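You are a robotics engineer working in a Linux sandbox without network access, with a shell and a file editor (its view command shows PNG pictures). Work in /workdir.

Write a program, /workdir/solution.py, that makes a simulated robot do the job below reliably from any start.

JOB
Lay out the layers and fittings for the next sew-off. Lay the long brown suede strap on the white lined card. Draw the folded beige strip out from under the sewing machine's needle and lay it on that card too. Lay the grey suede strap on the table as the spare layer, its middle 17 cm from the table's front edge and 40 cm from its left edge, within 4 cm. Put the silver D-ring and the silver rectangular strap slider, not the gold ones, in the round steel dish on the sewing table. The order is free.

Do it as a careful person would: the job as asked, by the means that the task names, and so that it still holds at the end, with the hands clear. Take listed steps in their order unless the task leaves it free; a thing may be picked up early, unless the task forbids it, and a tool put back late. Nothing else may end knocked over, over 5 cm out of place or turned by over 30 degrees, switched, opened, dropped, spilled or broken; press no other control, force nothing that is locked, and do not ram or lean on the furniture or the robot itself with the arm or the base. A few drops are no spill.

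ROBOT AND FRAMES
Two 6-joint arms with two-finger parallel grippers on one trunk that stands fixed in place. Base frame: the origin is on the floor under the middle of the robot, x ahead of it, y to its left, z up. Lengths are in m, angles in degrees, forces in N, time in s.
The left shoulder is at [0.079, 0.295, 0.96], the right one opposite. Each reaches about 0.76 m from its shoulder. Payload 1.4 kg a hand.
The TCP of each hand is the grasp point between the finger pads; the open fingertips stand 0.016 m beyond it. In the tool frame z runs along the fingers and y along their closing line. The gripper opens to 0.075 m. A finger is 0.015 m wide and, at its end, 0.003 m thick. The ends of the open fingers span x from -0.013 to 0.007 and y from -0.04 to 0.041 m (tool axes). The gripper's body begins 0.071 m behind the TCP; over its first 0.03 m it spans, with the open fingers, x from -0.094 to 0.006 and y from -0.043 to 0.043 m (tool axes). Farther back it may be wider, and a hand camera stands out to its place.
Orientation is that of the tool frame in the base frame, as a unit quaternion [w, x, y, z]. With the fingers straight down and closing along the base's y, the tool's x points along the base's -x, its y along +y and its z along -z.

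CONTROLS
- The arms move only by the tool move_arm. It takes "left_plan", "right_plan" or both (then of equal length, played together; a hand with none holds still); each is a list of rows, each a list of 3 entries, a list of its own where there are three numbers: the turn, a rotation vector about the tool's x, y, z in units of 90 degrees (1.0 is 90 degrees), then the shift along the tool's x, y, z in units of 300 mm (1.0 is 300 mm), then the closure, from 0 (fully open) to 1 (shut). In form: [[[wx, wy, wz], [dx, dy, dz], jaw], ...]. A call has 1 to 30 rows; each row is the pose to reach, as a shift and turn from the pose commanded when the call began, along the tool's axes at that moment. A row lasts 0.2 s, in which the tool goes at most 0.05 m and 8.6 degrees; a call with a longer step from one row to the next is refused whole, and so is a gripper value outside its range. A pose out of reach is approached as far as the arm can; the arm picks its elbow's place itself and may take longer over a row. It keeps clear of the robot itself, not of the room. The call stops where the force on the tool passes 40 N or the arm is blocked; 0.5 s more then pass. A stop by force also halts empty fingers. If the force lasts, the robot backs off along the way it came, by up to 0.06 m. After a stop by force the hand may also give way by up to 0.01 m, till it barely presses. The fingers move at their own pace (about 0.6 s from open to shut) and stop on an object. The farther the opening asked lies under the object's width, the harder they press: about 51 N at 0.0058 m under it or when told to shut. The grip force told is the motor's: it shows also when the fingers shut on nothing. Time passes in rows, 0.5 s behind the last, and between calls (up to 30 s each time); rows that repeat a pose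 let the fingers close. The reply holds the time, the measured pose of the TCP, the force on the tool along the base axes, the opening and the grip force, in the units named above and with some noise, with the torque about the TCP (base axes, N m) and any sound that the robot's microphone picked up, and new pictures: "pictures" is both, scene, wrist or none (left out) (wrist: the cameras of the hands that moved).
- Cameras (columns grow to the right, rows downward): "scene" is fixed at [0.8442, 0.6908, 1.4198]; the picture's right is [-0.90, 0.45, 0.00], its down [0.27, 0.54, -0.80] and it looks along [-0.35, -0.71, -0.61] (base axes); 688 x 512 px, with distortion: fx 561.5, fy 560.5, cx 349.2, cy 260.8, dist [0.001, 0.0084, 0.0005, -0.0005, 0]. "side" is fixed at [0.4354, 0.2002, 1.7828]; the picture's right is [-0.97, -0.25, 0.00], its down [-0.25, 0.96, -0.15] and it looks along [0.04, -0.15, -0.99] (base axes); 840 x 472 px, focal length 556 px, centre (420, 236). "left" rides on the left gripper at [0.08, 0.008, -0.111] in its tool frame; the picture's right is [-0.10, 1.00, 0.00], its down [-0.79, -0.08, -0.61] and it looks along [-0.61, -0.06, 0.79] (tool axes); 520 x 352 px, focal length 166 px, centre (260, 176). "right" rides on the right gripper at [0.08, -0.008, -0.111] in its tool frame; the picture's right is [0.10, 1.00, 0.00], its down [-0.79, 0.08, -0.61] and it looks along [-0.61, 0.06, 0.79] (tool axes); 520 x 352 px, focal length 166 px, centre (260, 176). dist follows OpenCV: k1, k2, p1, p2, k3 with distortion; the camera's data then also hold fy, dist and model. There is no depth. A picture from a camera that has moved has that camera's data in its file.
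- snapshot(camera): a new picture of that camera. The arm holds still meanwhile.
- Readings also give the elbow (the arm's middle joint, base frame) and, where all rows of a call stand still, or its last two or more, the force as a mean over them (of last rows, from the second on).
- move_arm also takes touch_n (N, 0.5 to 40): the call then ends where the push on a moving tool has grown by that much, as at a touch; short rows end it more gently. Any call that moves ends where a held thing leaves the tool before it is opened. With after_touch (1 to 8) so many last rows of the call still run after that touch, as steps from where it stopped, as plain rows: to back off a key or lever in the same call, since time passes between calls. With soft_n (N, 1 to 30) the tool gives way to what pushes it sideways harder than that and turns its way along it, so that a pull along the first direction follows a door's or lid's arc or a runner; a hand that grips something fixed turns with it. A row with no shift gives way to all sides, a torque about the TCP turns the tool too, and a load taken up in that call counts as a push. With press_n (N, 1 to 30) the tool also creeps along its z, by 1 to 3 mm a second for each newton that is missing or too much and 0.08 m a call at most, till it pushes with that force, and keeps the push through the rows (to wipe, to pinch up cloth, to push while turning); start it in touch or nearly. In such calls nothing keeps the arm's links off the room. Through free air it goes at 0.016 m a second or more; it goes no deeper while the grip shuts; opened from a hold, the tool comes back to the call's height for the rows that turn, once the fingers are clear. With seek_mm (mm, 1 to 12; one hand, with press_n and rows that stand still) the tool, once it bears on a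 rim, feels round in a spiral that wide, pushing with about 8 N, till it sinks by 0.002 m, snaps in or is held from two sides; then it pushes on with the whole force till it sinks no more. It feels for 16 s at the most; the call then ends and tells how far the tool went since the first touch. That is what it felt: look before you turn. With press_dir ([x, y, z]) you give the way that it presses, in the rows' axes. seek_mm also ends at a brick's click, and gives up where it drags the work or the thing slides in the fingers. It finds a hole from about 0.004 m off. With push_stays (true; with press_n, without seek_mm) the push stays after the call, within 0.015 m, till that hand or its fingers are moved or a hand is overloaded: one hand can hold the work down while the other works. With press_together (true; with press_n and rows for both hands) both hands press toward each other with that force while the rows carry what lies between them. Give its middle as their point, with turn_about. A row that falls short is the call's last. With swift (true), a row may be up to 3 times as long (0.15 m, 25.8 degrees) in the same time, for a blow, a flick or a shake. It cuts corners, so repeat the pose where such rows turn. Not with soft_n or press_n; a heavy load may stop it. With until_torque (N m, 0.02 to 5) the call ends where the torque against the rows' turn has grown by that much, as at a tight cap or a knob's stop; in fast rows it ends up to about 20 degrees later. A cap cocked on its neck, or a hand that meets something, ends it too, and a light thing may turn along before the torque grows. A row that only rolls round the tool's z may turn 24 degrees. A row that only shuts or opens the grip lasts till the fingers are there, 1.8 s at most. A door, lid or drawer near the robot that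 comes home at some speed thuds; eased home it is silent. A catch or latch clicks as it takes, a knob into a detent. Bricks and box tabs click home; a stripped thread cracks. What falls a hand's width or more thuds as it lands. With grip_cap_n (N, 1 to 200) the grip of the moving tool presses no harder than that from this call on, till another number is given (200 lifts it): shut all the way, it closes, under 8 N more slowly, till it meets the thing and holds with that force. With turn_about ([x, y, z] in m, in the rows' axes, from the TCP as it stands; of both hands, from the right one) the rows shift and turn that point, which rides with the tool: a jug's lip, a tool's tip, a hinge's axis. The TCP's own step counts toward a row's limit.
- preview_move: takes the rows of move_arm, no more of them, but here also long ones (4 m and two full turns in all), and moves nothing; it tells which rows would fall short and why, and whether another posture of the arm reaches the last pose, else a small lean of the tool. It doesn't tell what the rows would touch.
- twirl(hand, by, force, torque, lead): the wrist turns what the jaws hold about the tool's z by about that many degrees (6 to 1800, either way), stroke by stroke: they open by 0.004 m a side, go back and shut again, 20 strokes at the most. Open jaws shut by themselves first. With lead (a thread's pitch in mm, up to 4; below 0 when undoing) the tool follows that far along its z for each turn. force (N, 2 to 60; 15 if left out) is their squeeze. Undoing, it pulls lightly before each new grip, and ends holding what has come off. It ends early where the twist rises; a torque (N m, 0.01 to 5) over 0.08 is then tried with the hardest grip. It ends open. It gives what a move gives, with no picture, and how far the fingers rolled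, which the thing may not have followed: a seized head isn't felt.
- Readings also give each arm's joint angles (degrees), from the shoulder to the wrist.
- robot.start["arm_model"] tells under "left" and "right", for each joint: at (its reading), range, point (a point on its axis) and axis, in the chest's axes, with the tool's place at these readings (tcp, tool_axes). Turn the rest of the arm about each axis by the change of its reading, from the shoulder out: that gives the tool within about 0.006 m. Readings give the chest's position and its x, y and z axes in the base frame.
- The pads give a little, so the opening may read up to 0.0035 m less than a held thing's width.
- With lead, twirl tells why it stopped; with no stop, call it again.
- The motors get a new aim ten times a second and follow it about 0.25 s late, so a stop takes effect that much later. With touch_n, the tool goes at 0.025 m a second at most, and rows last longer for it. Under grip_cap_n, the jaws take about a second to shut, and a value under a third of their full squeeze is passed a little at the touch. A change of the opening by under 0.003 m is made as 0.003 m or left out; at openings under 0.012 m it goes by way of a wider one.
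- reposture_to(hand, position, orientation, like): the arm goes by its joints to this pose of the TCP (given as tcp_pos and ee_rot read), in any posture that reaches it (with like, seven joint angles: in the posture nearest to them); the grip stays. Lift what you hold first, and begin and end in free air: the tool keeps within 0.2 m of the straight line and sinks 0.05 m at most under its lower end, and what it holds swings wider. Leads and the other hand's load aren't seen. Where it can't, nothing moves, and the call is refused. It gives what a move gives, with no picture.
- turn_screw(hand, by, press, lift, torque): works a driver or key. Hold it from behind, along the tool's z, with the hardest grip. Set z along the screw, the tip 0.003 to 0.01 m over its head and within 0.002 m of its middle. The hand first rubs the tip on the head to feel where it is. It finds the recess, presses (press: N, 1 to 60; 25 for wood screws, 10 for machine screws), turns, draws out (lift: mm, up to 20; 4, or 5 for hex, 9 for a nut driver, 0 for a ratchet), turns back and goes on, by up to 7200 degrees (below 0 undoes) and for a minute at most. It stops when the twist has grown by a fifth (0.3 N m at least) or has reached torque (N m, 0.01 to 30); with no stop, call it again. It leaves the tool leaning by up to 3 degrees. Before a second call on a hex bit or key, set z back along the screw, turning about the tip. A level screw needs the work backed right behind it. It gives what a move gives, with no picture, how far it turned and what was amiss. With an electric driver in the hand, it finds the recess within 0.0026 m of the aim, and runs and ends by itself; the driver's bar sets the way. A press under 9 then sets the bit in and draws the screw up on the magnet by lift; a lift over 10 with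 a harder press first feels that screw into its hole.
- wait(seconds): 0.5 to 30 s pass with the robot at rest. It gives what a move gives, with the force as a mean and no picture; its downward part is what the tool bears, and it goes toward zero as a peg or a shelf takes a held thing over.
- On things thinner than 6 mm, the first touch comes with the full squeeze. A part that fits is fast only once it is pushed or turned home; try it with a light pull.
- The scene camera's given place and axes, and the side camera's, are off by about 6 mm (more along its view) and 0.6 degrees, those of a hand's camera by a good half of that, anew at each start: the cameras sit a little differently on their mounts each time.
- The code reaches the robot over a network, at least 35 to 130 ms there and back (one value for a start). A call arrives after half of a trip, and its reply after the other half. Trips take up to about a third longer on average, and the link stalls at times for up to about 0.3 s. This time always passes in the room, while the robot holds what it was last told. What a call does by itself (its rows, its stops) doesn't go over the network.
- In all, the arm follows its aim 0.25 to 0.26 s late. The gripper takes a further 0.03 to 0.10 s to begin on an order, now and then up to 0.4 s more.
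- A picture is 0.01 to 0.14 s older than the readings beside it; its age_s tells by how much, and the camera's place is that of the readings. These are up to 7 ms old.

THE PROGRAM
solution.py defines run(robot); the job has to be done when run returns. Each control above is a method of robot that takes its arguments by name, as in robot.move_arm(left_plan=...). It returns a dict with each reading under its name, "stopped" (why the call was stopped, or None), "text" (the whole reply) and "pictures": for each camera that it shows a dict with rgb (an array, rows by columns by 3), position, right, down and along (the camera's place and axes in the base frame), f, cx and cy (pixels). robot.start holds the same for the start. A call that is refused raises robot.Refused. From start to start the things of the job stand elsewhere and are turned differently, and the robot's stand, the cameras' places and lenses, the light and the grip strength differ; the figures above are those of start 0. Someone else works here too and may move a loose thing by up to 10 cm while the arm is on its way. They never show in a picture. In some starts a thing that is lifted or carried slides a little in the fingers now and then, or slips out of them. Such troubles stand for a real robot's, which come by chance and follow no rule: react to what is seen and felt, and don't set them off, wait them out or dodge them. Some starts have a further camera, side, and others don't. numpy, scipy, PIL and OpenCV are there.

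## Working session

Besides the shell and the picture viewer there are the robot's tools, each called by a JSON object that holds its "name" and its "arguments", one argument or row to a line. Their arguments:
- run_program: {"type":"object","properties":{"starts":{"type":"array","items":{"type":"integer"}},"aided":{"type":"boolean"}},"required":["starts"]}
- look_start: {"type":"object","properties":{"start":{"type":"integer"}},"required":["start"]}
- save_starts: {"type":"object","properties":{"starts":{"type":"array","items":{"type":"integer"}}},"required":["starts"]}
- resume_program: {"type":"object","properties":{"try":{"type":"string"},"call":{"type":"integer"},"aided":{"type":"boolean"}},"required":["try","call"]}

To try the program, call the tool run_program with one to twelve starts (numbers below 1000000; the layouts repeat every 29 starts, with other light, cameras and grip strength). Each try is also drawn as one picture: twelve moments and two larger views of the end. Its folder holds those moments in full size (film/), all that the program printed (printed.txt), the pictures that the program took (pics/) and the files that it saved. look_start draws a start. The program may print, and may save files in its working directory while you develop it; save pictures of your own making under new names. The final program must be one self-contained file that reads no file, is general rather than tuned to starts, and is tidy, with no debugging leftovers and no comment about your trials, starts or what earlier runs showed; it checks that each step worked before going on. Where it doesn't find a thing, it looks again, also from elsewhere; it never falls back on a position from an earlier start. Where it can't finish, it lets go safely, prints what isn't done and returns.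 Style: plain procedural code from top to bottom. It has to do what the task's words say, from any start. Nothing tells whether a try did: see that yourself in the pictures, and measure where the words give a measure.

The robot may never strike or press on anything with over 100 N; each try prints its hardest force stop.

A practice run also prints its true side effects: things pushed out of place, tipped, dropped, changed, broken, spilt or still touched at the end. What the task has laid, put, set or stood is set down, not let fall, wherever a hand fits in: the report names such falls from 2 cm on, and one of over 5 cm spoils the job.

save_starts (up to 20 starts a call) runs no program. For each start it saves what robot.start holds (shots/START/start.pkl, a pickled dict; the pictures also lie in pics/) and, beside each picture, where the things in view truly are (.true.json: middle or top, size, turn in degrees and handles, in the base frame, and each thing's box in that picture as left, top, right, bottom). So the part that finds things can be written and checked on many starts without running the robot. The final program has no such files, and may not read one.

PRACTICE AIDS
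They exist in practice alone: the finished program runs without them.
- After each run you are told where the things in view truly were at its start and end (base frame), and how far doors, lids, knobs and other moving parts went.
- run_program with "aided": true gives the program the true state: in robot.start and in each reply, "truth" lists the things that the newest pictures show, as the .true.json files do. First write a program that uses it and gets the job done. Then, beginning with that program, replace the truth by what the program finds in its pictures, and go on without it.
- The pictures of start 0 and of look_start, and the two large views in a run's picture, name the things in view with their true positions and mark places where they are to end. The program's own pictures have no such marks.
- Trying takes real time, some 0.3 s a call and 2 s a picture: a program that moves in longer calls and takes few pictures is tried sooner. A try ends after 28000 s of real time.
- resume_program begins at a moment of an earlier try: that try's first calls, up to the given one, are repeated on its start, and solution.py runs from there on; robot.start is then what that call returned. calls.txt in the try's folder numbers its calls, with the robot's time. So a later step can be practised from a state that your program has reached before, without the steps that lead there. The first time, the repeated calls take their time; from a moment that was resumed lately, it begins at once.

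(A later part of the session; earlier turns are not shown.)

```bash
cd /workdir && ls dev runs && wc -l dev/p*.py solution.py && cat dev/build.sh dev/devwrap.py
```

```text
dev:
build.sh
calfit.py
calfit2.py
calls.py
common.py
devwrap.py
e1.py
e2.py
edgefit.py
explib.py
feat.py
geo.py
kin.py
out
p1_base.py
p2_see.py
p3_cal.py
p4_move.py
p5_plan.py
p6_job.py
pics.py
t_body.py
t_cal.py
t_plan.py
t_see.py
t_strip.py
t_table.py
tips.py
truepose.py
x1.py
zoom.py

runs:
003_start0
004_start1
004_start10
004_start3
005_start0
006_start3
007_start9
   170 dev/p1_base.py
   300 dev/p2_see.py
   131 dev/p3_cal.py
   181 dev/p4_move.py
   124 dev/p5_plan.py
   311 dev/p6_job.py
    11 dev/pics.py
  1251 solution.py
  2479 total
#!/bin/bash
cd /workdir/dev
cat p1_base.py p2_see.py p3_cal.py p4_move.py p5_plan.py p6_job.py "$@" devwrap.py > ../solution.py
python3 -m py_compile ../solution.py


# ======== development only
import pickle, time, traceback
DEV = {"log": [], "t0": time.time()}
np.set_printoptions(suppress=True, linewidth=200, precision=4)
def say(*a):
    print(len(DEV["log"]), *a, file=open("say.txt", "a"))
class _Spy:
    def __init__(self, robot):
        self._r = robot; self.start = robot.start; self.Refused = robot.Refused
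        DEV["log"].append(("start", {}, robot.start, None))
    def __getattr__(self, name):
        def call(**k):
            r = getattr(self._r, name)(**k)
            w = DEV.get("world", {})
            snap = pickle.loads(pickle.dumps({a: b for a, b in w.items() if a not in ("robot", "reading", "pictures")})) if name == "snapshot" or r.get("stopped") else None
            DEV["log"].append((name, k, r, snap))
            if r.get("stopped") and "as much as was asked" not in r["stopped"]: say("STOP", r["stopped"][:200])
            return r
        return call
_run = run
_print = print
def print(*a, **k):
    _print(*a, **k)
    if "file" not in k: say("PRINT", *a)
def run(robot):
    try:
        _run(_Spy(robot))
    except Exception:
        say(traceback.format_exc()); _print(traceback.format_exc()[-400:])
    finally:
        say("cpu", round(time.process_time()), "real", round(time.time() - DEV["t0"]))
        pickle.dump(DEV["log"], open("log.pkl", "wb"))
```

```bash
cd /workdir && cat dev/p1_base.py dev/p2_see.py
```

```text
"""Lay out the suede layers and the silver fittings on the sewing table.

The hand cameras first survey the table, which also shows how far each hand truly is from its
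readings. Each thing is then looked at from close by, pinched, carried low, set down and checked.
Lengths are in m and angles in radians; a "place" is (x, y, yaw) in the base frame.
"""
import cv2
import numpy as np
from scipy.spatial import KDTree
from scipy.spatial.transform import Rotation, Slerp

DEG = np.pi / 180
UP = np.array([0.0, 0.0, 1.0])
HANDS = ("left", "right")

# The table and the things on it. Table axes start at its front left corner, x going back, y left.
TABLE_Z = 0.76
TABLE_SIZE = (0.85, 1.52)
SPARE_SPOT = (0.17, -0.40)
BED_Z = TABLE_Z + 0.061
DISH_RADIUS, DISH_HEIGHT, DISH_FLOOR = 0.075, 0.042, 0.014
CARD, BROWN, GREY, STRIP = "card", "brown strap", "grey strap", "beige strip"
RING, SLIDER, DISH, TABLE = "D-ring", "strap slider", "dish", "table"
FITTINGS = (RING, SLIDER)
DESTINATION = {RING: DISH, SLIDER: DISH, BROWN: CARD, GREY: TABLE, STRIP: CARD}
SIZE = {CARD: (0.127, 0.076), BROWN: (0.150, 0.045), GREY: (0.150, 0.045), STRIP: (0.122, 0.038),
        RING: (0.031, 0.025), SLIDER: (0.036, 0.031), DISH: (0.150, 0.150)}
TOP = {CARD: 0.001, BROWN: 0.002, GREY: 0.002, STRIP: 0.008, RING: 0.002, SLIDER: 0.002, DISH: DISH_HEIGHT, TABLE: 0}

# The sewing machine's bed, head, tension dial and pillar, as boxes (low and high corner) in the axes of
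# the strip's near end: x runs along the strip to the needle, z is the height above the floor.
MACHINE = "machine"
MACHINE_BOXES = np.array([[[-0.027, -0.295, 0.76], [0.17, 0.085, BED_Z]], [[0.036, -0.295, 0.875], [0.13, 0.04, 1.15]],
                          [[0.012, -0.055, 0.908], [0.05, -0.021, 0.944]], [[0.002, -0.36, 0.76], [0.13, -0.075, 1.1]]])

# Brightness, blueness and redness, as logarithms of the ratio to the table top's.
COLOUR = {CARD: (0.10, 0.30, -0.07), BROWN: (-0.78, -0.41, 0.33), GREY: (-0.28, 0.11, -0.02),
          TABLE: (0.7, -0.15, 0.02)}
COLOUR_WEIGHT = np.array([0.6, 2.5, 4.0], np.float32)
SHADOW_PROOF = np.array([[0.35, -0.37, 0], [0, 2.5, 0], [0, 0, 4.0]], np.float32)

LEAST_SCORE = {CARD: 0.3, BROWN: 0.4, GREY: 0.35, STRIP: 0.35, RING: 0.55, SLIDER: 0.55, DISH: 0.55, MACHINE: 0.3}

# Each hand's survey: a spot's distance from the front edge and from the arm's foot toward the other arm,
# the camera's distance from it, and the hand's heading toward the other arm and its tilt, in degrees.
SURVEY = [(0.10, -0.15, 0.34, -20, 0), (0.12, 0.0, 0.23, 50, 0), (0.10, 0.14, 0.22, -45, 0), (0.12, 0.30, 0.32, 20, 0),
          (0.30, 0.22, 0.36, 10, 20)]

# The shelf that carries the arms (middle, half size), and the hand in tool axes.
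SHELF = np.array([[0.028, 0.0, 0.83], [0.128, 0.43, 0.032]])
CAMERA = np.array([0.08, 0.0, -0.111])
TIP_CORNERS = np.array([[0.0055, -0.0395, 0.016], [0.0055, 0.0395, 0.016]])
TIP = np.array([0.0, 0.0, 0.016])
FULL_GAP = 0.075
TILTS = np.arange(-25, 46, 5) * DEG
PARKED = np.radians([-35, 8, 88, 78, 90, 0])
JOINTS = [0, 1, 3, 4, 5, 6]
FINGER_BALLS = np.array([[-0.003, 0.003, 0.008, 0.009], [-0.007, 0.008, -0.012, 0.015], [-0.015, 0.012, -0.035, 0.021],
                         [-0.005, 0.02, -0.057, 0.018], [-0.042, 0.02, -0.058, 0.02], [-0.08, 0.02, -0.058, 0.018]])
HAND_BALLS = np.array([[-0.015, 0.022, -0.083, 0.026], [-0.073, 0.022, -0.083, 0.026], [-0.044, 0.005, -0.125, 0.034],
                       [0.03, 0.005, -0.125, 0.022], [0.092, 0.008, -0.122, 0.026]])


# ---------------------------------------------------------------- geometry

def turn(vector):
    return Rotation.from_rotvec(vector).as_matrix()


def turn_vector(matrix):
    return Rotation.from_matrix(matrix).as_rotvec()


def wrap(angle, period=2 * np.pi):
    return (angle + period / 2) % period - period / 2


def axes_of(place):
    return np.array([[np.cos(place[2]), np.sin(place[2])], [-np.sin(place[2]), np.cos(place[2])]])


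def to_local(place, xy):
    return (np.asarray(xy)[..., :2] - place[:2]) @ axes_of(place).T


def to_base(place, xy):
    return np.asarray(xy) @ axes_of(place) + place[:2]


def at_height(xy, z):
    xy = np.asarray(xy)[..., :2]
    return np.concatenate([xy, np.broadcast_to(z, xy.shape[:-1])[..., None]], -1)


def box_distance(local, half):
    """Signed distance of points from a box that is centred on the origin."""
    over = np.abs(local) - half
    return np.linalg.norm(np.maximum(over, 0), axis=-1) + np.minimum(over.max(-1), 0)


def inside_table(table, xy):
    """How far points lie inside the table's outline."""
    half = np.array(TABLE_SIZE) / 2
    return -box_distance(to_local(table, xy) - half * [1, -1], half)


# ---------------------------------------------------------------- the arms' kinematics

def read_arm(start, hand):
    """The arm's model in the base frame, with its errors still unknown."""
    model, chest = start["arm_model"][hand], np.array(start["chest position"])
    axes = np.array(model["axis"])[JOINTS]
    return {"at": np.radians(model["at"])[JOINTS], "range": np.radians(model["range"])[JOINTS],
            "point": np.array(model["point"])[JOINTS] + chest,
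            "axis": axes / np.linalg.norm(axes, axis=1, keepdims=True),
            "tcp": model["tcp"] + chest, "tool": turn(turn_vector(np.transpose(model["tool_axes"]))),
            "joint error": np.zeros(6), "shift": np.zeros(3), "mount error": np.zeros(3)}


def forward(arm, joints, true=True):
    """TCP, tool axes, joint places and joint axes at rows of joint readings: truly, or as read."""
    change = np.atleast_2d(joints) - arm["at"] + true * arm["joint error"]
    rotation = np.tile(np.eye(3), (len(change), 1, 1))
    shift = np.tile(true * arm["shift"], (len(change), 1))
    points, axes = [], []
    for j in range(6):
        points.append(rotation @ arm["point"][j] + shift)
        axes.append(rotation @ arm["axis"][j])
        rotation = rotation @ turn(change[:, j, None] * arm["axis"][j])
        shift = points[-1] - rotation @ arm["point"][j]
    return rotation @ arm["tcp"] + shift, rotation @ arm["tool"], np.stack(points, 1), np.stack(axes, 1)


def inverse(arm, tips, tools):
    """Joint readings that truly bring the fingertips to these poses, and whether each is reached."""
    tools = np.reshape(tools, (-1, 3, 3))
    tcps = tips - tools @ TIP
    wrists = tcps + tools @ [-0.044, 0, -0.167] - arm["point"][0]
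    joints = np.tile(np.radians([0, 40, 75, 45, 90, 0]), (len(tools), 1))
    joints[:, 0] = np.arctan2(wrists[:, 1], wrists[:, 0]) * arm["axis"][0, 2]
    low, high = arm["range"].T + np.radians([[3, 3, 18, 3, 8, 4], [-3, -3, -12, -3, -8, -4]])
    for _ in range(25):
        tcp, tool, points, axes = forward(arm, joints)
        miss = np.c_[tcps - tcp, 0.2 * turn_vector(tools @ tool.transpose(0, 2, 1))]
        jacobian = np.concatenate([np.cross(axes, tcp[:, None] - points), 0.2 * axes], 2)
        step = np.linalg.solve(jacobian @ jacobian.transpose(0, 2, 1) + 1e-4 * np.eye(6), jacobian @ miss[..., None])[..., 0]
        joints = np.clip(joints + step / np.maximum(1, 2 * np.abs(step).max(1, keepdims=True)), low, high)
    return joints, np.linalg.norm(miss, axis=1) < 0.001


def hand_axes(heading, tilt, lean=0.0):
    """Tool axes: fingers down and closing across the heading, then tilted ahead and leant sideways."""
    angles = np.stack(np.broadcast_arrays(heading, lean, -np.asarray(tilt)), -1)
    return Rotation.from_euler("ZXY", angles).as_matrix() @ np.diag([-1.0, 1.0, -1.0])




def body_spheres(arm, joints, gap=FULL_GAP, load=()):
    """Centres and radii of balls that cover the load, hand, forearm and upper arm at rows of joint readings."""
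    tcp, tool, points, axes = forward(arm, joints)
    half = np.vstack([FINGER_BALLS + [0, gap / 2, 0, 0], HAND_BALLS])
    balls = np.vstack([*load, half, half * [1, -1, 1, 1]])
    hand = tcp[:, None] + balls[:, :3] @ tool.transpose(0, 2, 1)
    wrist = points[:, 4, None] + axes[:, 4, None] * arm["axis"][0, 2] * np.array([[0.03], [-0.02]])
    share = np.linspace(0, 1, 6)[:, None]
    links = [points[:, j, None] * share + points[:, j + 1, None] * (1 - share) for j in (2, 1)]
    return np.concatenate([hand, wrist, *links], 1), np.concatenate([balls[:, 3], [0.04] * 2, [0.045] * 12])


# ---------------------------------------------------------------- pictures

def log_colours(rgb):
    logs = np.log(cv2.GaussianBlur(rgb.astype(np.float32), (0, 0), 0.5) + 4)
    bright = logs[..., :2].mean(-1)
    return np.stack([bright, logs[..., 2] - bright, logs[..., 0] - logs[..., 1]], -1)


def develop(world, name, shot):
    """A distortion-free picture, with its colours told relative to the table top's."""
    rgb = np.asarray(shot["rgb"])
    if shot.get("dist") is not None:
        lens = np.array([[shot["f"], 0, shot["cx"] - 0.5], [0, shot.get("fy", shot["f"]), shot["cy"] - 0.5], [0, 0, 1]])
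        plain = lens.copy()
        plain[1, 1] = shot["f"]
        maps = cv2.initUndistortRectifyMap(lens, np.array(shot["dist"], float), None, plain, rgb.shape[1::-1], cv2.CV_32FC1)
        rgb = cv2.remap(rgb, *maps, cv2.INTER_LINEAR, borderMode=cv2.BORDER_REPLICATE)
    picture = {"name": name, "f": shot["f"], "centre": np.array([shot["cx"], shot["cy"]]) - 0.5,
               "position": np.array(shot["position"]), "colours": log_colours(rgb),
               "axes": np.column_stack([shot["right"], shot["down"], shot["along"]])}
    if name in HANDS:
        tcp, tool = read_pose(world, name)
        picture.update(position=(picture["position"] - tcp) @ tool, axes=tool.T @ picture["axes"], joints=joints_of(world, name))
    picture["free"] = free_pixels(world, picture)
    sample = cv2.blur(picture["colours"], (4, 4))[::4, ::4].reshape(-1, 3)
    weight = np.exp(3 * np.minimum(sample[:, 0], np.percentile(sample[:, 0], 90)))
    weight *= picture["free"][::4, ::4].ravel()
    if TABLE in world:
        rows, columns = np.mgrid[:rgb.shape[0]:4, :rgb.shape[1]:4]
        spots = on_plane(camera_of(world, picture), np.c_[columns.ravel(), rows.ravel()], TABLE_Z)
        weight *= 0.02 + (inside_table(world[TABLE], spots) > 0.02) * (to_local(world[TABLE], spots)[:, 0] < 0.3)
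    counts, blues, reds = np.histogram2d(sample[:, 1], sample[:, 2], (60, 60), ((-1.2, -0.2), (-0.15, 0.45)), weights=weight)
    blue, red = np.unravel_index(cv2.GaussianBlur(counts, (0, 0), 1.5).argmax(), counts.shape)
    near = (np.abs(sample[:, 1] - blues[blue]) < 0.06) & (np.abs(sample[:, 2] - reds[red]) < 0.04)
    picture["colours"] -= np.average(sample, 0, weights=weight * near + 1e-9).astype(np.float32)
    return picture


def joints_of(world, hand):
    return np.radians(world["reading"][hand + "_joint angles"])[JOINTS]


def read_pose(world, hand):
    w, x, y, z = world["reading"][hand + "_ee_rot"]
    return np.array(world["reading"][hand + "_tcp_pos"]), Rotation.from_quat([x, y, z, w]).as_matrix()


def free_pixels(world, picture):
    """0 where the robot itself stands in the picture, else 1."""
    camera, free = camera_of(world, picture), np.ones(picture["colours"].shape[:2], np.uint8)
    for hand in HANDS:
        (centres,), radii = body_spheres(world["arms"][hand], joints_of(world, hand), world["reading"][hand + "_finger_gap"])
        for (x, y), depth, radius in zip(project(camera, centres), (centres - camera["position"]) @ camera["axes"][:, 2], radii):
            if depth > 1.5 * radius:
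                cv2.circle(free, (int(x), int(y)), int(5 + camera["f"] * radius / depth), 0, -1)
    grid = np.stack(np.meshgrid([-1, 1], np.linspace(-1, 1, 15), [-1, 1]), -1).reshape(-1, 3)
    corners = project(camera, SHELF[0] + grid * (SHELF[1] + 0.01))
    corners = corners[corners[:, 0] > -5000].astype(np.int32)
    if len(corners):
        cv2.fillConvexPoly(free, cv2.convexHull(corners), 0)
    return free


def camera_of(world, picture):
    """Where the picture's camera truly stood, as far as its errors are known."""
    if picture["name"] in HANDS:
        arm = world["arms"][picture["name"]]
        (tcp,), (rotation,) = forward(arm, picture["joints"])[:2]
        position = tcp + rotation @ (picture["position"] + arm["mount error"])
    else:
        error = world["camera errors"][picture["name"]]
        rotation, position = turn(error[:3]), picture["position"] + error[3:]
    return {"position": position, "axes": rotation @ picture["axes"], "f": picture["f"], "centre": picture["centre"]}


def project(camera, points):
    local = (points - camera["position"]) @ camera["axes"]
    ahead = local[..., 2:] > 0.01
    return np.where(ahead, camera["f"] * local[..., :2] / np.where(ahead, local[..., 2:], 1) + camera["centre"], -1e4)


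def on_plane(camera, pixels, z):
    rays = at_height((pixels - camera["centre"]) / camera["f"], 1.0) @ camera["axes"].T
    length = (z - camera["position"][2]) / np.minimum(rays[..., 2], -1e-3)
    return camera["position"] + rays * length[..., None]


def sample_at(picture, pixels):
    """The colours at a grid of pixels, and whether each lies in the picture and clear of the robot."""
    pixels = np.clip(pixels, -1e4, 1e4).astype(np.float32)
    colours = cv2.remap(picture["colours"], pixels, None, cv2.INTER_LINEAR, borderMode=cv2.BORDER_REPLICATE)
    return colours, cv2.remap(picture["free"], pixels, None, cv2.INTER_NEAREST) > 0


def top_view(world, picture, frame, low, high, step, z):
    """The picture laid onto a level plane: columns run along the frame's x, rows along its y."""
    camera = camera_of(world, picture)
    local = np.stack(np.meshgrid(np.arange(low[0], high[0], step), np.arange(low[1], high[1], step)), -1)
    points = at_height(to_base(frame, local), z)
    pixels = project(camera, points)
    colours, seen = sample_at(picture, pixels)
    seen &= pixel_size(camera, points) < 0.012
    return {"colours": colours, "seen": seen, "points": points, "pixels": pixels, "step": step,
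            "yaw": frame[2], "camera": camera}


def pixel_size(camera, points):
    """The length of level ground that one pixel covers at these points."""
    rays = points - camera["position"]
    depth = np.maximum(rays @ camera["axes"][:, 2], 1e-3)
    return depth / camera["f"] * np.sqrt(np.linalg.norm(rays, axis=-1) / np.abs(rays[..., 2]))


def smooth(image, sigma):
    """A wide Gaussian blur, done at a smaller size."""
    small = cv2.resize(image, None, fx=min(1, 3 / sigma), fy=min(1, 3 / sigma), interpolation=cv2.INTER_AREA)
    return cv2.resize(cv2.GaussianBlur(small, (0, 0), min(sigma, 3)), image.shape[1::-1])


def table_view(world, picture, near, reach, step, z):
    """A top view round a spot, or of the table's front half, with shading and shadows taken out."""
    table = world[TABLE]
    middle = (0.22, -0.76) if near is None else to_local(table, near)
    half = np.array((0.26, 0.78) if near is None else (reach, reach))
    view = top_view(world, picture, table, middle - half, middle + half, step, z)
    colours, shade = view["colours"], 0
    view["seen"] &= inside_table(table, view["points"]) > -0.8 * (z - TABLE_Z)
    for low, high in (((-0.7, -0.15, -0.04), (0.3, 0.07, 0.05)), ((-0.15, -0.05, -0.025), (0.2, 0.04, 0.025))):
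        bare = view["seen"] & ((cv2.blur(colours - shade, (3, 3)) > low) & (cv2.blur(colours - shade, (3, 3)) < high)).all(-1)
        weight = bare.astype(np.float32)
        shade = smooth(colours * weight[..., None], 0.025 / step) / (smooth(weight, 0.025 / step)[..., None] + 0.005)
    view["colours"] = colours - shade
    return view


# ---------------------------------------------------------------- finding things

def is_bare(colours):
    return ((colours > (-0.5, -0.12, -0.06)) & (colours < (0.4, 0.1, 0.06))).all(-1)


def best_fit(view, evidence, shape, reach, period):
    """Slide and turn a shape over the evidence; gives the best place and its score."""
    size = int(reach / view["step"])
    grid = np.stack(np.meshgrid(*[np.arange(-size, size + 1) * view["step"]] * 2), -1)
    padded = np.pad(evidence.astype(np.float32), size)
    angles, corner = np.arange(0, period, 12 * DEG), np.zeros(2, int)
    for _ in range(2):
        scores = np.array([cv2.matchTemplate(padded, shape(to_local(np.array([0, 0, a]), grid)).astype(np.float32), cv2.TM_CCORR)
                           for a in angles])
        best, *cell = np.unravel_index(scores.argmax(), scores.shape)
        place = np.append(view["points"][tuple(corner + cell)][:2], angles[best] + view["yaw"])
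        corner = np.maximum(np.array(cell) - 6, 0)
        padded = padded[corner[0]:cell[0] + 7 + 2 * size, corner[1]:cell[1] + 7 + 2 * size]
        angles = angles[best] + np.arange(-9, 9.1, 1.5) * DEG
    return place, float(scores.max())


def colour_evidence(view, name):
    """1 where the view has the thing's colour, -1 on bare table, 0 where something else hides both."""
    colours = cv2.GaussianBlur(view["colours"], (0, 0), 0.002 / view["step"])
    if name == STRIP:
        pink = colours[..., 2] + 0.3 * colours[..., 1]
        return np.clip(pink / 0.012 - 1.6, -1, 1) * (pink < 0.11) * (colours[..., 0] > -0.6) * (colours[..., 1] < 0.08) * view["seen"]
    colours, wanted = colours @ SHADOW_PROOF, COLOUR[name] @ SHADOW_PROOF
    share = colours @ wanted / (wanted @ wanted)
    apart = np.linalg.norm(colours - np.clip(share, 0, 1.1)[..., None] * wanted, axis=-1)
    return np.clip(4 * share - 2, -1, 1) * (apart < 0.1 + 0.2 * np.linalg.norm(wanted)) * view["seen"]


def find_sheet(world, picture, name, near=None):
    """The card or a layer: a rectangle of its own colour, or for the card of what lies on it."""
    view = table_view(world, picture, near, 0.2, 0.003 if near is None else 0.002, TABLE_Z + TOP[name])
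    evidence, half = colour_evidence(view, name), np.array(SIZE[name]) / 2
    if name == CARD and near is not None:
        covered = (colour_evidence(view, BROWN) > 0) | (colour_evidence(view, STRIP) > 0) & ~on_offcuts(world, view)
        evidence = np.where(covered & (evidence < 0.5), 0.5, evidence)
    if name == STRIP:
        evidence = evidence * ~on_offcuts(world, view)

    def shape(local):
        distance = box_distance(local, half)
        return np.clip(0.5 - distance / view["step"], 0, 1) * view["step"] ** 2 / (4 * half.prod())

    place, score = best_fit(view, evidence, shape, 0.085, np.pi)
    distance = box_distance(to_local(place, view["points"]), half)
    spill = (evidence[(distance > 0.008) & (distance < 0.02)] > 0.5).mean()
    return {"place": place, "score": min(score - spill, 0.2 + 5 * (evidence[distance < 0] > 0.5).mean()), "view": view, "evidence": evidence}


def find_offcuts(world, pictures):
    """The spots of the table on which other beige suede lies."""
    views = [table_view(world, picture, None, 0, 0.004, TABLE_Z + TOP[BROWN]) for picture in pictures]
    evidence = sum(colour_evidence(view, STRIP) / pixel_size(view["camera"], view["points"]) ** 2 for view in views)
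    return views[0]["points"][cv2.medianBlur((evidence > 0).astype(np.uint8), 3) > 0][:, :2]


def on_offcuts(world, view):
    return KDTree(world["offcuts"]).query(view["points"][..., :2], distance_upper_bound=0.01)[0] < 0.01


def find_strip_end(world, pictures, near=None):
    """The near end of the strip at the height of the machine's bed, which is olive all round it."""
    middle, half = ((0.45, -0.76), (0.3, 0.7)) if near is None else (to_local(world[TABLE], near), 0.13)
    step, suede, around, total = 0.002 if near is None else 0.001, 0, 0, 0.05
    for picture in pictures:
        view = top_view(world, picture, world[TABLE], np.subtract(middle, half), np.add(middle, half), step, BED_Z + 0.009)
        weight = view["seen"] * np.minimum(1, 0.002 / pixel_size(view["camera"], view["points"])) ** 2
        beige = np.maximum(colour_evidence(view, STRIP), 0) * np.clip(5 * view["colours"][..., 0] + 2.2, 0, 1)
        olive = cv2.blur(view["colours"], (3, 3))[..., 1] < -0.15
        suede, total = suede + weight * beige, total + weight
        around = around + weight * (1 - beige) * np.maximum(olive, 0 if near is None else 0.7)
    x, y = np.meshgrid(*[np.arange(-0.07, 0.0701, step)] * 2)
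    lane = np.abs(y) < SIZE[STRIP][1] / 2
    inner, ahead = lane & (x >= 0) & (x < 0.04), lane & (x < -0.01)
    outer = (x > -0.018) & (x < 0.03) & (np.abs(y) < 0.04) & ~inner
    shares = [cv2.filter2D(image / total, -1, mask / mask.sum()) for image, mask in ((suede, inner), (around, outer), (suede, ahead))]
    scores = shares[0] * shares[1] * (1 - shares[2]) ** 2
    cell = np.unravel_index(scores.argmax(), scores.shape)
    return {"place": np.append(view["points"][cell][:2], world[TABLE][2]), "score": scores[cell], "maps": (suede / total, around / total, scores)}


def find_dish(world, picture, near=None):
    """The dish: a disc of bare steel at the height of its rim."""
    view = table_view(world, picture, near, 0.25, 0.003, TABLE_Z + DISH_HEIGHT)
    bright, blue, red = np.moveaxis(cv2.GaussianBlur(view["colours"], (0, 0), 1.0), -1, 0)
    steel = (blue > 0.09) & (red < 0.05) & (bright > -1.3)
    bare = (blue < 0.06) & (bright > -0.6)
    evidence = (steel * 1.0 - bare) * view["seen"]

    def shape(local):
        radius = np.linalg.norm(local, axis=-1)
        disc, rim = radius < DISH_RADIUS - 0.002, (radius > DISH_RADIUS + 0.003) & (radius < DISH_RADIUS + 0.02)
        return 0.7 * disc / disc.sum() - 0.3 * rim / rim.sum()

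    place, score = best_fit(view, evidence, shape, 0.1, 0.1)
    return {"place": place, "score": score, "view": view}


def wire_distance(name, local):
    """Distance from the middle line of a fitting's wire."""
    x, y = local[..., 0], local[..., 1]
    if name == SLIDER:
        frame = np.abs(box_distance(local, np.array([0.0122, 0.0097])) - 0.004)
        return np.minimum(frame, np.hypot(x, np.maximum(np.abs(y) - 0.0137, 0)))
    bow = np.hypot(x, np.maximum(y + 0.003, 0)) - 0.0138
    return np.abs(np.maximum(bow, -0.0107 - y))


def wire_evidence(view, in_dish):
    """How much each spot stands out from its near surroundings; on the table, negative if golden."""
    levels = np.clip(view["colours"] * 100 + 160, 0, 255).astype(np.uint8)
    apart = (levels - cv2.medianBlur(levels, 21).astype(np.float32)) / 100
    return np.clip(0.6 * np.abs(apart[..., 0]) + (0 if in_dish else 2.5) * apart[..., 1], -0.4, 0.4) * view["seen"]


def fit_wire(view, evidence, name, in_dish):
    """The place where a fitting's wire suits a small view best, and the correlation there."""
    blur = float(np.hypot(0.0014, 0.7 * pixel_size(view["camera"], view["points"].mean((0, 1)))))

    def shape(local):
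        wire, disc = np.exp(-0.5 * (wire_distance(name, local) / blur) ** 2), np.linalg.norm(local, axis=-1) < 0.025
        wire = (wire - wire[disc].mean()) * disc
        return wire / np.linalg.norm(wire)

    place, score = best_fit(view, evidence, shape, 0.025, 2 * np.pi if name == RING else np.pi)
    local = to_local(place, view["points"])
    patch = evidence[np.linalg.norm(local, axis=-1) < 0.025]
    silvery = in_dish or view["colours"][wire_distance(name, local) < 0.002][:, 1].mean() > 0.02
    return {"place": place, "score": float(silvery * score / (np.linalg.norm(patch - patch.mean()) + 0.3))}


def find_fittings(world, picture, near=None, in_dish=False):
    """The best silver D-ring and the best silver slider, by name: on the bare table, or in the dish."""
    view = table_view(world, picture, near, 0.09 if in_dish else 0.14, 0.001, TABLE_Z + TOP[RING] + in_dish * DISH_FLOOR)
    evidence = wire_evidence(view, in_dish)
    radius = np.hypot(*np.meshgrid(*[np.arange(-28, 29) * 0.001] * 2))
    hoop, around = (radius > 0.009) & (radius < 0.019), (radius > 0.022) & (radius < 0.028)
    promise = cv2.filter2D(evidence, -1, hoop / hoop.sum()) - cv2.filter2D(np.abs(evidence), -1, around / around.sum())
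    if in_dish:
        promise[np.linalg.norm(view["points"][..., :2] - near, axis=-1) > DISH_RADIUS - 0.022] = 0
    else:
        bare = view["seen"] & is_bare(cv2.blur(view["colours"], (5, 5)))
        promise[cv2.filter2D(bare.astype(np.float32), -1, around / around.sum()) < 0.45] = 0
        promise[pixel_size(view["camera"], view["points"]) > 0.003] = 0
    found = {}
    for _ in range(6):
        row, column = np.unravel_index(promise.argmax(), promise.shape)
        if promise[row, column] < 0.005:
            break
        cv2.circle(promise, (int(column), int(row)), 22, 0, -1)
        window = np.s_[max(row - 32, 0):row + 33, max(column - 32, 0):column + 33]
        part = dict(view, points=view["points"][window], colours=view["colours"][window])
        fits = {name: fit_wire(part, evidence[window], name, in_dish) for name in FITTINGS}
        name = max(fits, key=lambda key: fits[key]["score"])
        if name not in found or fits[name]["score"] > found[name]["score"]:
            found[name] = fits[name]
    return found
```

```bash
cd /workdir && cat dev/p3_cal.py dev/p4_move.py
```

```text
# ---------------------------------------------------------------- the table, and the errors of arms and cameras

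def find_table(world, pictures):
    """The table's rough place: the rectangle of its size that holds most of its colour and least floor."""
    step, best = 0.01, (-np.inf, None)
    cells = tuple(int(side / step) for side in TABLE_SIZE)
    for yaw in np.arange(-80, 81, 2.5) * DEG:
        evidence = 0
        for picture in pictures:
            view = top_view(world, picture, np.array([0, 0, yaw]), (-0.1, -1.5), (1.6, 1.5), step, TABLE_Z)
            sharpness = np.minimum(1, 0.003 / pixel_size(view["camera"], view["points"]))
            floor = (view["colours"][..., 0] < -0.3) & (view["colours"][..., 1] > 0.1)
            evidence = evidence + (is_bare(view["colours"]) - 0.6 * floor - 0.02) * view["seen"] * sharpness
        sums = cv2.boxFilter(evidence, -1, cells, anchor=(0, cells[1] - 1), normalize=False, borderType=cv2.BORDER_CONSTANT)
        cell = np.unravel_index(sums[:, :80].argmax(), sums[:, :80].shape)
        if sums[cell] > best[0]:
            best = sums[cell], np.append(view["points"][cell][:2], yaw)
    return best[1]


def outline(name):
    """Spots along a sheet's edges, or the table's front and left edge, and the inward normals there."""
    if name == TABLE:
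        corners, spacing = np.array([[0.6, 0], [0, 0], [0, -1.2]]), 0.025
    else:
        corners, spacing = np.array(SIZE[name]) / 2 * [[1, 1], [-1, 1], [-1, -1], [1, -1], [1, 1]], 0.008
    spots, normals = [], []
    for start, end in zip(corners, corners[1:]):
        length = np.linalg.norm(end - start)
        along = (end - start) / length
        for distance in np.arange(0.8 * spacing, length - spacing / 2, spacing):
            spots.append(start + distance * along)
            normals.append([-along[1], along[0]])
    return np.array(spots), np.array(normals)


def sight_edges(world, picture, name, place, search):
    """The pixels at which a thing's edges show, within so many pixels of where they are expected."""
    camera, (spots, normals) = camera_of(world, picture), outline(name)
    pixels, inner, beside = (project(camera, at_height(to_base(place, spots + nudge), TABLE_Z + TOP[name]))
                             for nudge in (0, 0.001 * normals, 0.001 * normals[:, ::-1]))
    across = (beside - pixels)[:, ::-1] * [1, -1]
    across *= (np.sign((across * (inner - pixels)).sum(1)) / (np.linalg.norm(across, axis=1) + 1e-9))[:, None]
    offsets = np.arange(-search - 2, search + 2.1, 0.5)
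    colours, seen = sample_at(picture, pixels[:, None] + offsets[:, None] * across[:, None])
    wanted = COLOUR[name] * COLOUR_WEIGHT
    step = (colours[:, 8:] - colours[:, :-8]) * COLOUR_WEIGHT / np.linalg.norm(wanted)
    share = step @ wanted / np.linalg.norm(wanted)
    good = seen[:, 8:] & seen[:, :-8] & (share > 0.45) & (np.linalg.norm(step, axis=-1) < 1.2 * share)
    good &= is_bare(colours[:, 8:]) if name == TABLE else is_bare(colours[:, :-8]) & (share < 1.6)
    slope = (colours[:, 5:-3] - colours[:, 3:-5]) * COLOUR_WEIGHT @ wanted * good
    peak = np.clip(slope.argmax(1), 1, slope.shape[1] - 2)
    before, top, after = (slope[np.arange(len(peak)), peak + k] for k in (-1, 0, 1))
    offset = offsets[4 + peak] + np.clip(0.25 * (before - after) / np.minimum(before - 2 * top + after, -1e-9), -0.25, 0.25)
    found = (before > 0) & (top > 0) & (after > 0)
    return {"name": name, "spots": spots[found], "across": across[found], "pixels": (pixels + offset[:, None] * across)[found]}


def adjust(world, pictures, sightings, tolerance):
    """Fit the errors of arms and cameras, and the places of table and sheets, to the sighted edges."""
    unknowns = [(world[name], np.array([1.0, 1.0, 3.0])) for name in (TABLE, CARD, BROWN, GREY) if name in world]
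    free = 3 * len(unknowns)
    for arm in world["arms"].values():
        unknowns += [(arm["joint error"], np.full(6, 0.05)), (arm["shift"], np.full(3, 0.025))]
    unknowns += [(error, np.repeat([0.01, 0.008], 3)) for error in world["camera errors"].values()]
    spread = np.concatenate([scale for _, scale in unknowns])

    def misses(values):
        for (target, _), part in zip(unknowns, np.split(values, np.cumsum([len(scale) for _, scale in unknowns]))):
            target[:] = part
        parts = []
        for picture, edges in zip(pictures, sightings):
            camera = camera_of(world, picture)
            for edge in edges:
                points = at_height(to_base(world[edge["name"]], edge["spots"]), TABLE_Z + TOP[edge["name"]])
                parts.append(((project(camera, points) - edge["pixels"]) * edge["across"]).sum(1))
        return np.concatenate(parts)

    values = np.concatenate([target for target, _ in unknowns])
    prior = np.diag(1 / spread ** 2)
    for scale in tolerance * np.array([4, 2, 1, 1]):
        miss = misses(values)
        jacobian = np.array([misses(values + nudge) - miss for nudge in 1e-6 * np.eye(len(values))]) / 1e-6
        weight = 0.15 / (1 + (miss / scale) ** 2)
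        pull = prior[:, free:] @ values[free:]
        values = values - np.linalg.solve(jacobian * weight @ jacobian.T + prior, jacobian @ (weight * miss) + pull)
    return float(np.median(np.abs(misses(values))))


def measure_mount(arm, pictures):
    """How far the hand camera sits from its given place, from where the open fingertips show."""
    brightest = np.max([np.exp(picture["colours"][..., 0]) for picture in pictures], 0)
    camera = dict(pictures[0])
    rows, targets = [0.2 * np.eye(3)], [np.zeros(3)]
    for corner in TIP_CORNERS:
        low = project(camera, corner).astype(int) - 14
        window = cv2.resize(brightest[low[1]:low[1] + 29, low[0]:low[0] + 29], None, fx=4, fy=4, interpolation=cv2.INTER_CUBIC)
        _, labels = cv2.connectedComponents((window < 0.55 * np.median(window[:20])).astype(np.uint8))
        row, column = np.nonzero(labels == labels[-1, window[-1].argmin()])
        if row.min() > 4:
            pixel = low + (np.array([column[row < row.min() + 6].mean(), row.min()]) + 0.5) / 4 - 0.5
            ray = camera["axes"] @ np.append((pixel - camera["centre"]) / camera["f"], 1)
            rows.append(np.eye(3) - np.outer(ray, ray) / (ray @ ray))
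            targets.append(rows[-1] @ (corner - camera["position"]))
    arm["mount error"] = np.linalg.lstsq(np.vstack(rows), np.concatenate(targets), rcond=None)[0]


def calibrate(world, pictures):
    """Learn the errors of arms and cameras from pictures of the table's edges, the card and the straps."""
    for hand in HANDS:
        measure_mount(world["arms"][hand], [picture for picture in pictures if picture["name"] == hand])
    found = [{name: find_sheet(world, picture, name) for name in (CARD, BROWN, GREY)} for picture in pictures]
    for name in (CARD, BROWN, GREY):
        best = max((finds[name] for finds in found), key=lambda find: find["score"])
        if best["score"] > 0.4:
            world[name] = best["place"].copy()
    sightings = []
    for picture, finds in zip(pictures, found):
        sightings.append([sight_edges(world, picture, TABLE, world[TABLE], 22)])
        for name, find in finds.items():
            if find["score"] > 0.4 and np.linalg.norm(find["place"][:2] - world[name][:2]) < 0.09:
                place = np.append(find["place"][:2], world[name][2] + wrap(find["place"][2] - world[name][2], np.pi))
                sightings[-1].append(sight_edges(world, picture, name, place, 6))
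    adjust(world, pictures, sightings, 3.0)
    for search in (7, 3):
        sightings = [[sight_edges(world, picture, name, world[name], search) for name in (TABLE, CARD, BROWN, GREY) if name in world]
                     for picture in pictures]
        miss = adjust(world, pictures, sightings, search / 5)
    return miss


# ---------------------------------------------------------------- planning poses and paths

def room_around(world, centres, radii):
    """The least distance of each pose's balls from the table, the shelf, the dish and the machine."""
    eased = centres + 0.015 * UP * (radii < 0.016)[:, None]
    distances = [np.maximum(eased[..., 2] - TABLE_Z, -inside_table(world[TABLE], centres)),
                 box_distance(centres - SHELF[0], SHELF[1])]
    if DISH in world:
        radius = np.linalg.norm(centres[..., :2] - world[DISH][:2], axis=-1)
        distances.append(np.hypot(radius - DISH_RADIUS + 0.002, np.maximum(centres[..., 2] - TABLE_Z - DISH_HEIGHT, 0)))
    if MACHINE in world:
        local = at_height(to_local(world[MACHINE], centres), 0)
        for (low, high), heights in zip(MACHINE_BOXES, (eased, centres, centres, centres)):
            distances.append(box_distance(local + heights * UP - (low + high) / 2, (high - low) / 2))
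    else:
        distances.append(np.maximum(0.3 - to_local(world[TABLE], centres)[..., 0], centres[..., 2] - 1.15))
    return (np.min(distances, 0) - radii).min(-1)


def pose_costs(world, hand, tips, tools, gap=FULL_GAP):
    """How awkward each pose is: near the joints' limits or near something; infinite if it can't be taken."""
    arm = world["arms"][hand]
    joints, reached = inverse(arm, tips, tools)
    centres, radii = body_spheres(arm, joints, gap)
    own = np.linalg.norm(centres[:, :-14, None] - centres[:, None, -6:], axis=-1) - radii[:-14, None] - radii[-6:]
    room = np.minimum(room_around(world, centres, radii), own.min((1, 2)))
    slack = np.minimum(joints - arm["range"][:, 0], arm["range"][:, 1] - joints) - np.radians([0, 0, 15, 0, 10, 0])
    costs = 100 * np.maximum(0.013 - room, 0) + np.maximum(1 - slack / (15 * DEG), 0).sum(1)
    return np.where(reached & (room > 0.003), costs, np.inf)


def grid_of(*values):
    return [axis.ravel() for axis in np.meshgrid(*values, indexing="ij")]


def plan_look(world, hand, spot, distance, heading, tilt):
    """Cost and pose for seeing a spot ahead of the fingertips, as near to this heading and tilt as can be."""
    swings, tilts = grid_of(np.arange(-120, 121, 15) * DEG, np.arange(-20, 51, 10) * DEG)
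    tools = hand_axes(heading + swings, tilts)
    tips = spot - tools @ (CAMERA + distance * np.array([-0.29, 0, 0.957]) - TIP)
    costs = pose_costs(world, hand, tips, tools) + np.abs(swings) + 2 * np.abs(tilts - tilt)
    best = costs.argmin()
    return costs[best], tips[best], tools[best]


def plan_path(world, hand, goal, height):
    """Read poses of the TCP on the way to the goal joints: straight, at this height or as far above as needed."""
    arm, start, share = world["arms"][hand], joints_of(world, hand), np.linspace(0, 1, 41)[:, None]
    joints = start + share * (goal - start)
    tcps, tools = forward(arm, joints)[:2]
    swept, foot = tcps + tools @ TIP, arm["point"][0, :2]
    tips = swept[0] + share * (swept[-1] - swept[0])
    radius = np.linalg.norm(tips[:, :2] - foot, axis=1, keepdims=True)
    tips[:, :2] = foot + (tips[:, :2] - foot) * np.maximum(1, min(radius[0, 0], radius[-1, 0], 0.33) / radius)
    tips[:, 2] = np.maximum(tips[:, 2], TABLE_Z + height)
    centres, radii = body_spheres(arm, joints, world["reading"][hand + "_finger_gap"], world["load"])
    lifts = np.arange(0, 0.2, 0.005)
    room = room_around(world, centres + (tips - swept)[:, None] + lifts[:, None, None, None] * UP, radii)
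    ends = room_around(world, centres[[0, -1]], radii)
    margin = np.minimum(0.016, np.min(ends - 0.001 + 0.1 * np.c_[share, 1 - share], 1))
    if not (room > margin).any(0).all():
        raise RuntimeError("no clear path for the %s hand" % hand)
    needed = lifts[(room > margin).argmax(0)]
    apart = np.linalg.norm(tips[:, None] - tips, axis=-1)
    tips[:, 2] += (needed - np.maximum(apart - 0.015, 0)).max(1)
    tcps, tools = forward(arm, joints, False)[:2]
    return np.vstack([tcps[:1], tcps + tips - swept, tcps[-1:]]), np.vstack([tools[:1], tools, tools[-1:]])


# ---------------------------------------------------------------- moving

def pose_of(world, hand):
    """Where the fingertips truly are, and the tool's axes."""
    (tcp,), (tool,) = forward(world["arms"][hand], joints_of(world, hand))[:2]
    return tcp + tool @ TIP, tool


def send(world, hand, rows):
    world["reading"] = world["robot"].move_arm(**{hand + "_plan": rows})
    if world["reading"]["stopped"]:
        world["command"][hand] = read_pose(world, hand)
        raise RuntimeError("the %s hand was stopped (%s)" % (hand, world["reading"]["stopped"]))


def follow(world, hand, tcps, tools, step):
    """Lead the arm's command through these read poses, by so much a row."""
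    tcps, tools = np.vstack([world["command"][hand][0], *tcps]), np.array([world["command"][hand][1], *tools])
    turns = np.linalg.norm(turn_vector(tools[1:] @ tools[:-1].transpose(0, 2, 1)), axis=1)
    lengths = np.maximum(np.linalg.norm(np.diff(tcps, axis=0), axis=1) / step, turns / min(7.5 * DEG, 6 * step))
    progress = np.append(0, np.cumsum(lengths + 1e-6))
    marks = np.linspace(0, progress[-1], int(np.ceil(progress[-1])) + 1)
    tcps = np.transpose([np.interp(marks, progress, column) for column in tcps.T])
    tools = Slerp(progress, Rotation.from_matrix(tools))(marks).as_matrix()
    for first in range(0, len(marks) - 1, 22):
        tcp, tool, chunk = tcps[first], tools[first], slice(first + 1, first + 23)
        turns, shifts = turn_vector(tool.T @ tools[chunk]) / (90 * DEG), (tcps[chunk] - tcp) @ tool / 0.3
        send(world, hand, [[spin, shift, world["jaw"][hand]] for spin, shift in zip(turns.tolist(), shifts.tolist())])
        world["command"][hand] = tcps[chunk][-1], tools[chunk][-1]


def joints_for(world, hand, tip, tool):
    (joints,), (reached,) = inverse(world["arms"][hand], tip, tool)
    if not reached:
        raise RuntimeError("the %s hand can't reach its pose" % hand)
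    return joints


def slide(world, hand, tip, tool, step=0.015):
    """Command a straight move to a pose, which ends any pressing."""
    follow(world, hand, *forward(world["arms"][hand], joints_for(world, hand, tip, tool), False)[:2], step)


def nudge(world, hand, tip, tool):
    """Add to the command what the soft joints fall short of a pose by."""
    joints = [joints_of(world, hand), inverse(world["arms"][hand], tip, tool)[0][0]]
    (tcp, wanted_tcp), (axes, wanted_axes) = forward(world["arms"][hand], joints, False)[:2]
    command = world["command"][hand]
    follow(world, hand, [command[0] + wanted_tcp - tcp], [wanted_axes @ axes.T @ command[1]], 0.015)


def settle(world, hand, tip, tool, within):
    for _ in range(4):
        now, axes = pose_of(world, hand)
        if np.linalg.norm(tip - now) < within and np.linalg.norm(turn_vector(tool @ axes.T)) < 8 * within:
            return
        nudge(world, hand, tip, tool)
    if np.linalg.norm(tip - pose_of(world, hand)[0]) > within + 0.01:
        raise RuntimeError("the %s hand doesn't get to its pose" % hand)


def travel(world, hand, tip, tool, height=0.05, within=0.02):
    """Go to a pose by a clear path, with the other arm out of the way."""
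    other = HANDS[hand == "left"]
    if not world["parked"][other]:
        park(world, other)
    world["parked"][hand] = False
    follow(world, hand, *plan_path(world, hand, joints_for(world, hand, tip, tool), height), 0.02 if world["load"] else 0.04)
    settle(world, hand, tip, tool, within)


def park(world, hand):
    """Fold the arm away to its own side, well above the table."""
    follow(world, hand, *plan_path(world, hand, PARKED, 0.06), 0.045)
    world["parked"][hand] = True


def set_gap(world, hand, gap):
    """Open or shut the fingers."""
    jaw = float(np.clip(1 - gap / FULL_GAP, 0, 1))
    if jaw != world["jaw"][hand]:
        world["jaw"][hand] = jaw
        send(world, hand, [[[0, 0, 0], [0, 0, 0], jaw]] * 2)


def gap_of(world, hand):
    return world["reading"][hand + "_finger_gap"]


def touch_down(world, hand, tip, tool, leeway):
    """Sink to a pose in small steps till the hand stops following, at most so far below the pose."""
    stalls, height = 0, pose_of(world, hand)[0][2] - tip[2]
    while height > -leeway and stalls < (1 if height < 0.002 else 2 if height < 0.008 else 4):
        nudge(world, hand, tip + (height - 0.005) * UP, tool)
        before, height = height, pose_of(world, hand)[0][2] - tip[2]
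        stalls = stalls + 1 if before - height < 0.0012 else 0
    say("touch", (pose_of(world, hand)[0] - tip).round(4), stalls)
    return height


def back_off(world, hand, distance):
    """Draw the hand back along its fingers, or straight up where the arm can't do that."""
    tip, tool = pose_of(world, hand)
    for away in (tip - distance * tool[:, 2], tip + distance * UP, tip + distance / 3 * UP):
        if np.isfinite(pose_costs(world, hand, away[None], tool[None], gap_of(world, hand))[0]):
            return slide(world, hand, away, tool)


def take_picture(world, camera):
    return develop(world, camera, world["robot"].snapshot(camera=camera)["pictures"][camera])
```

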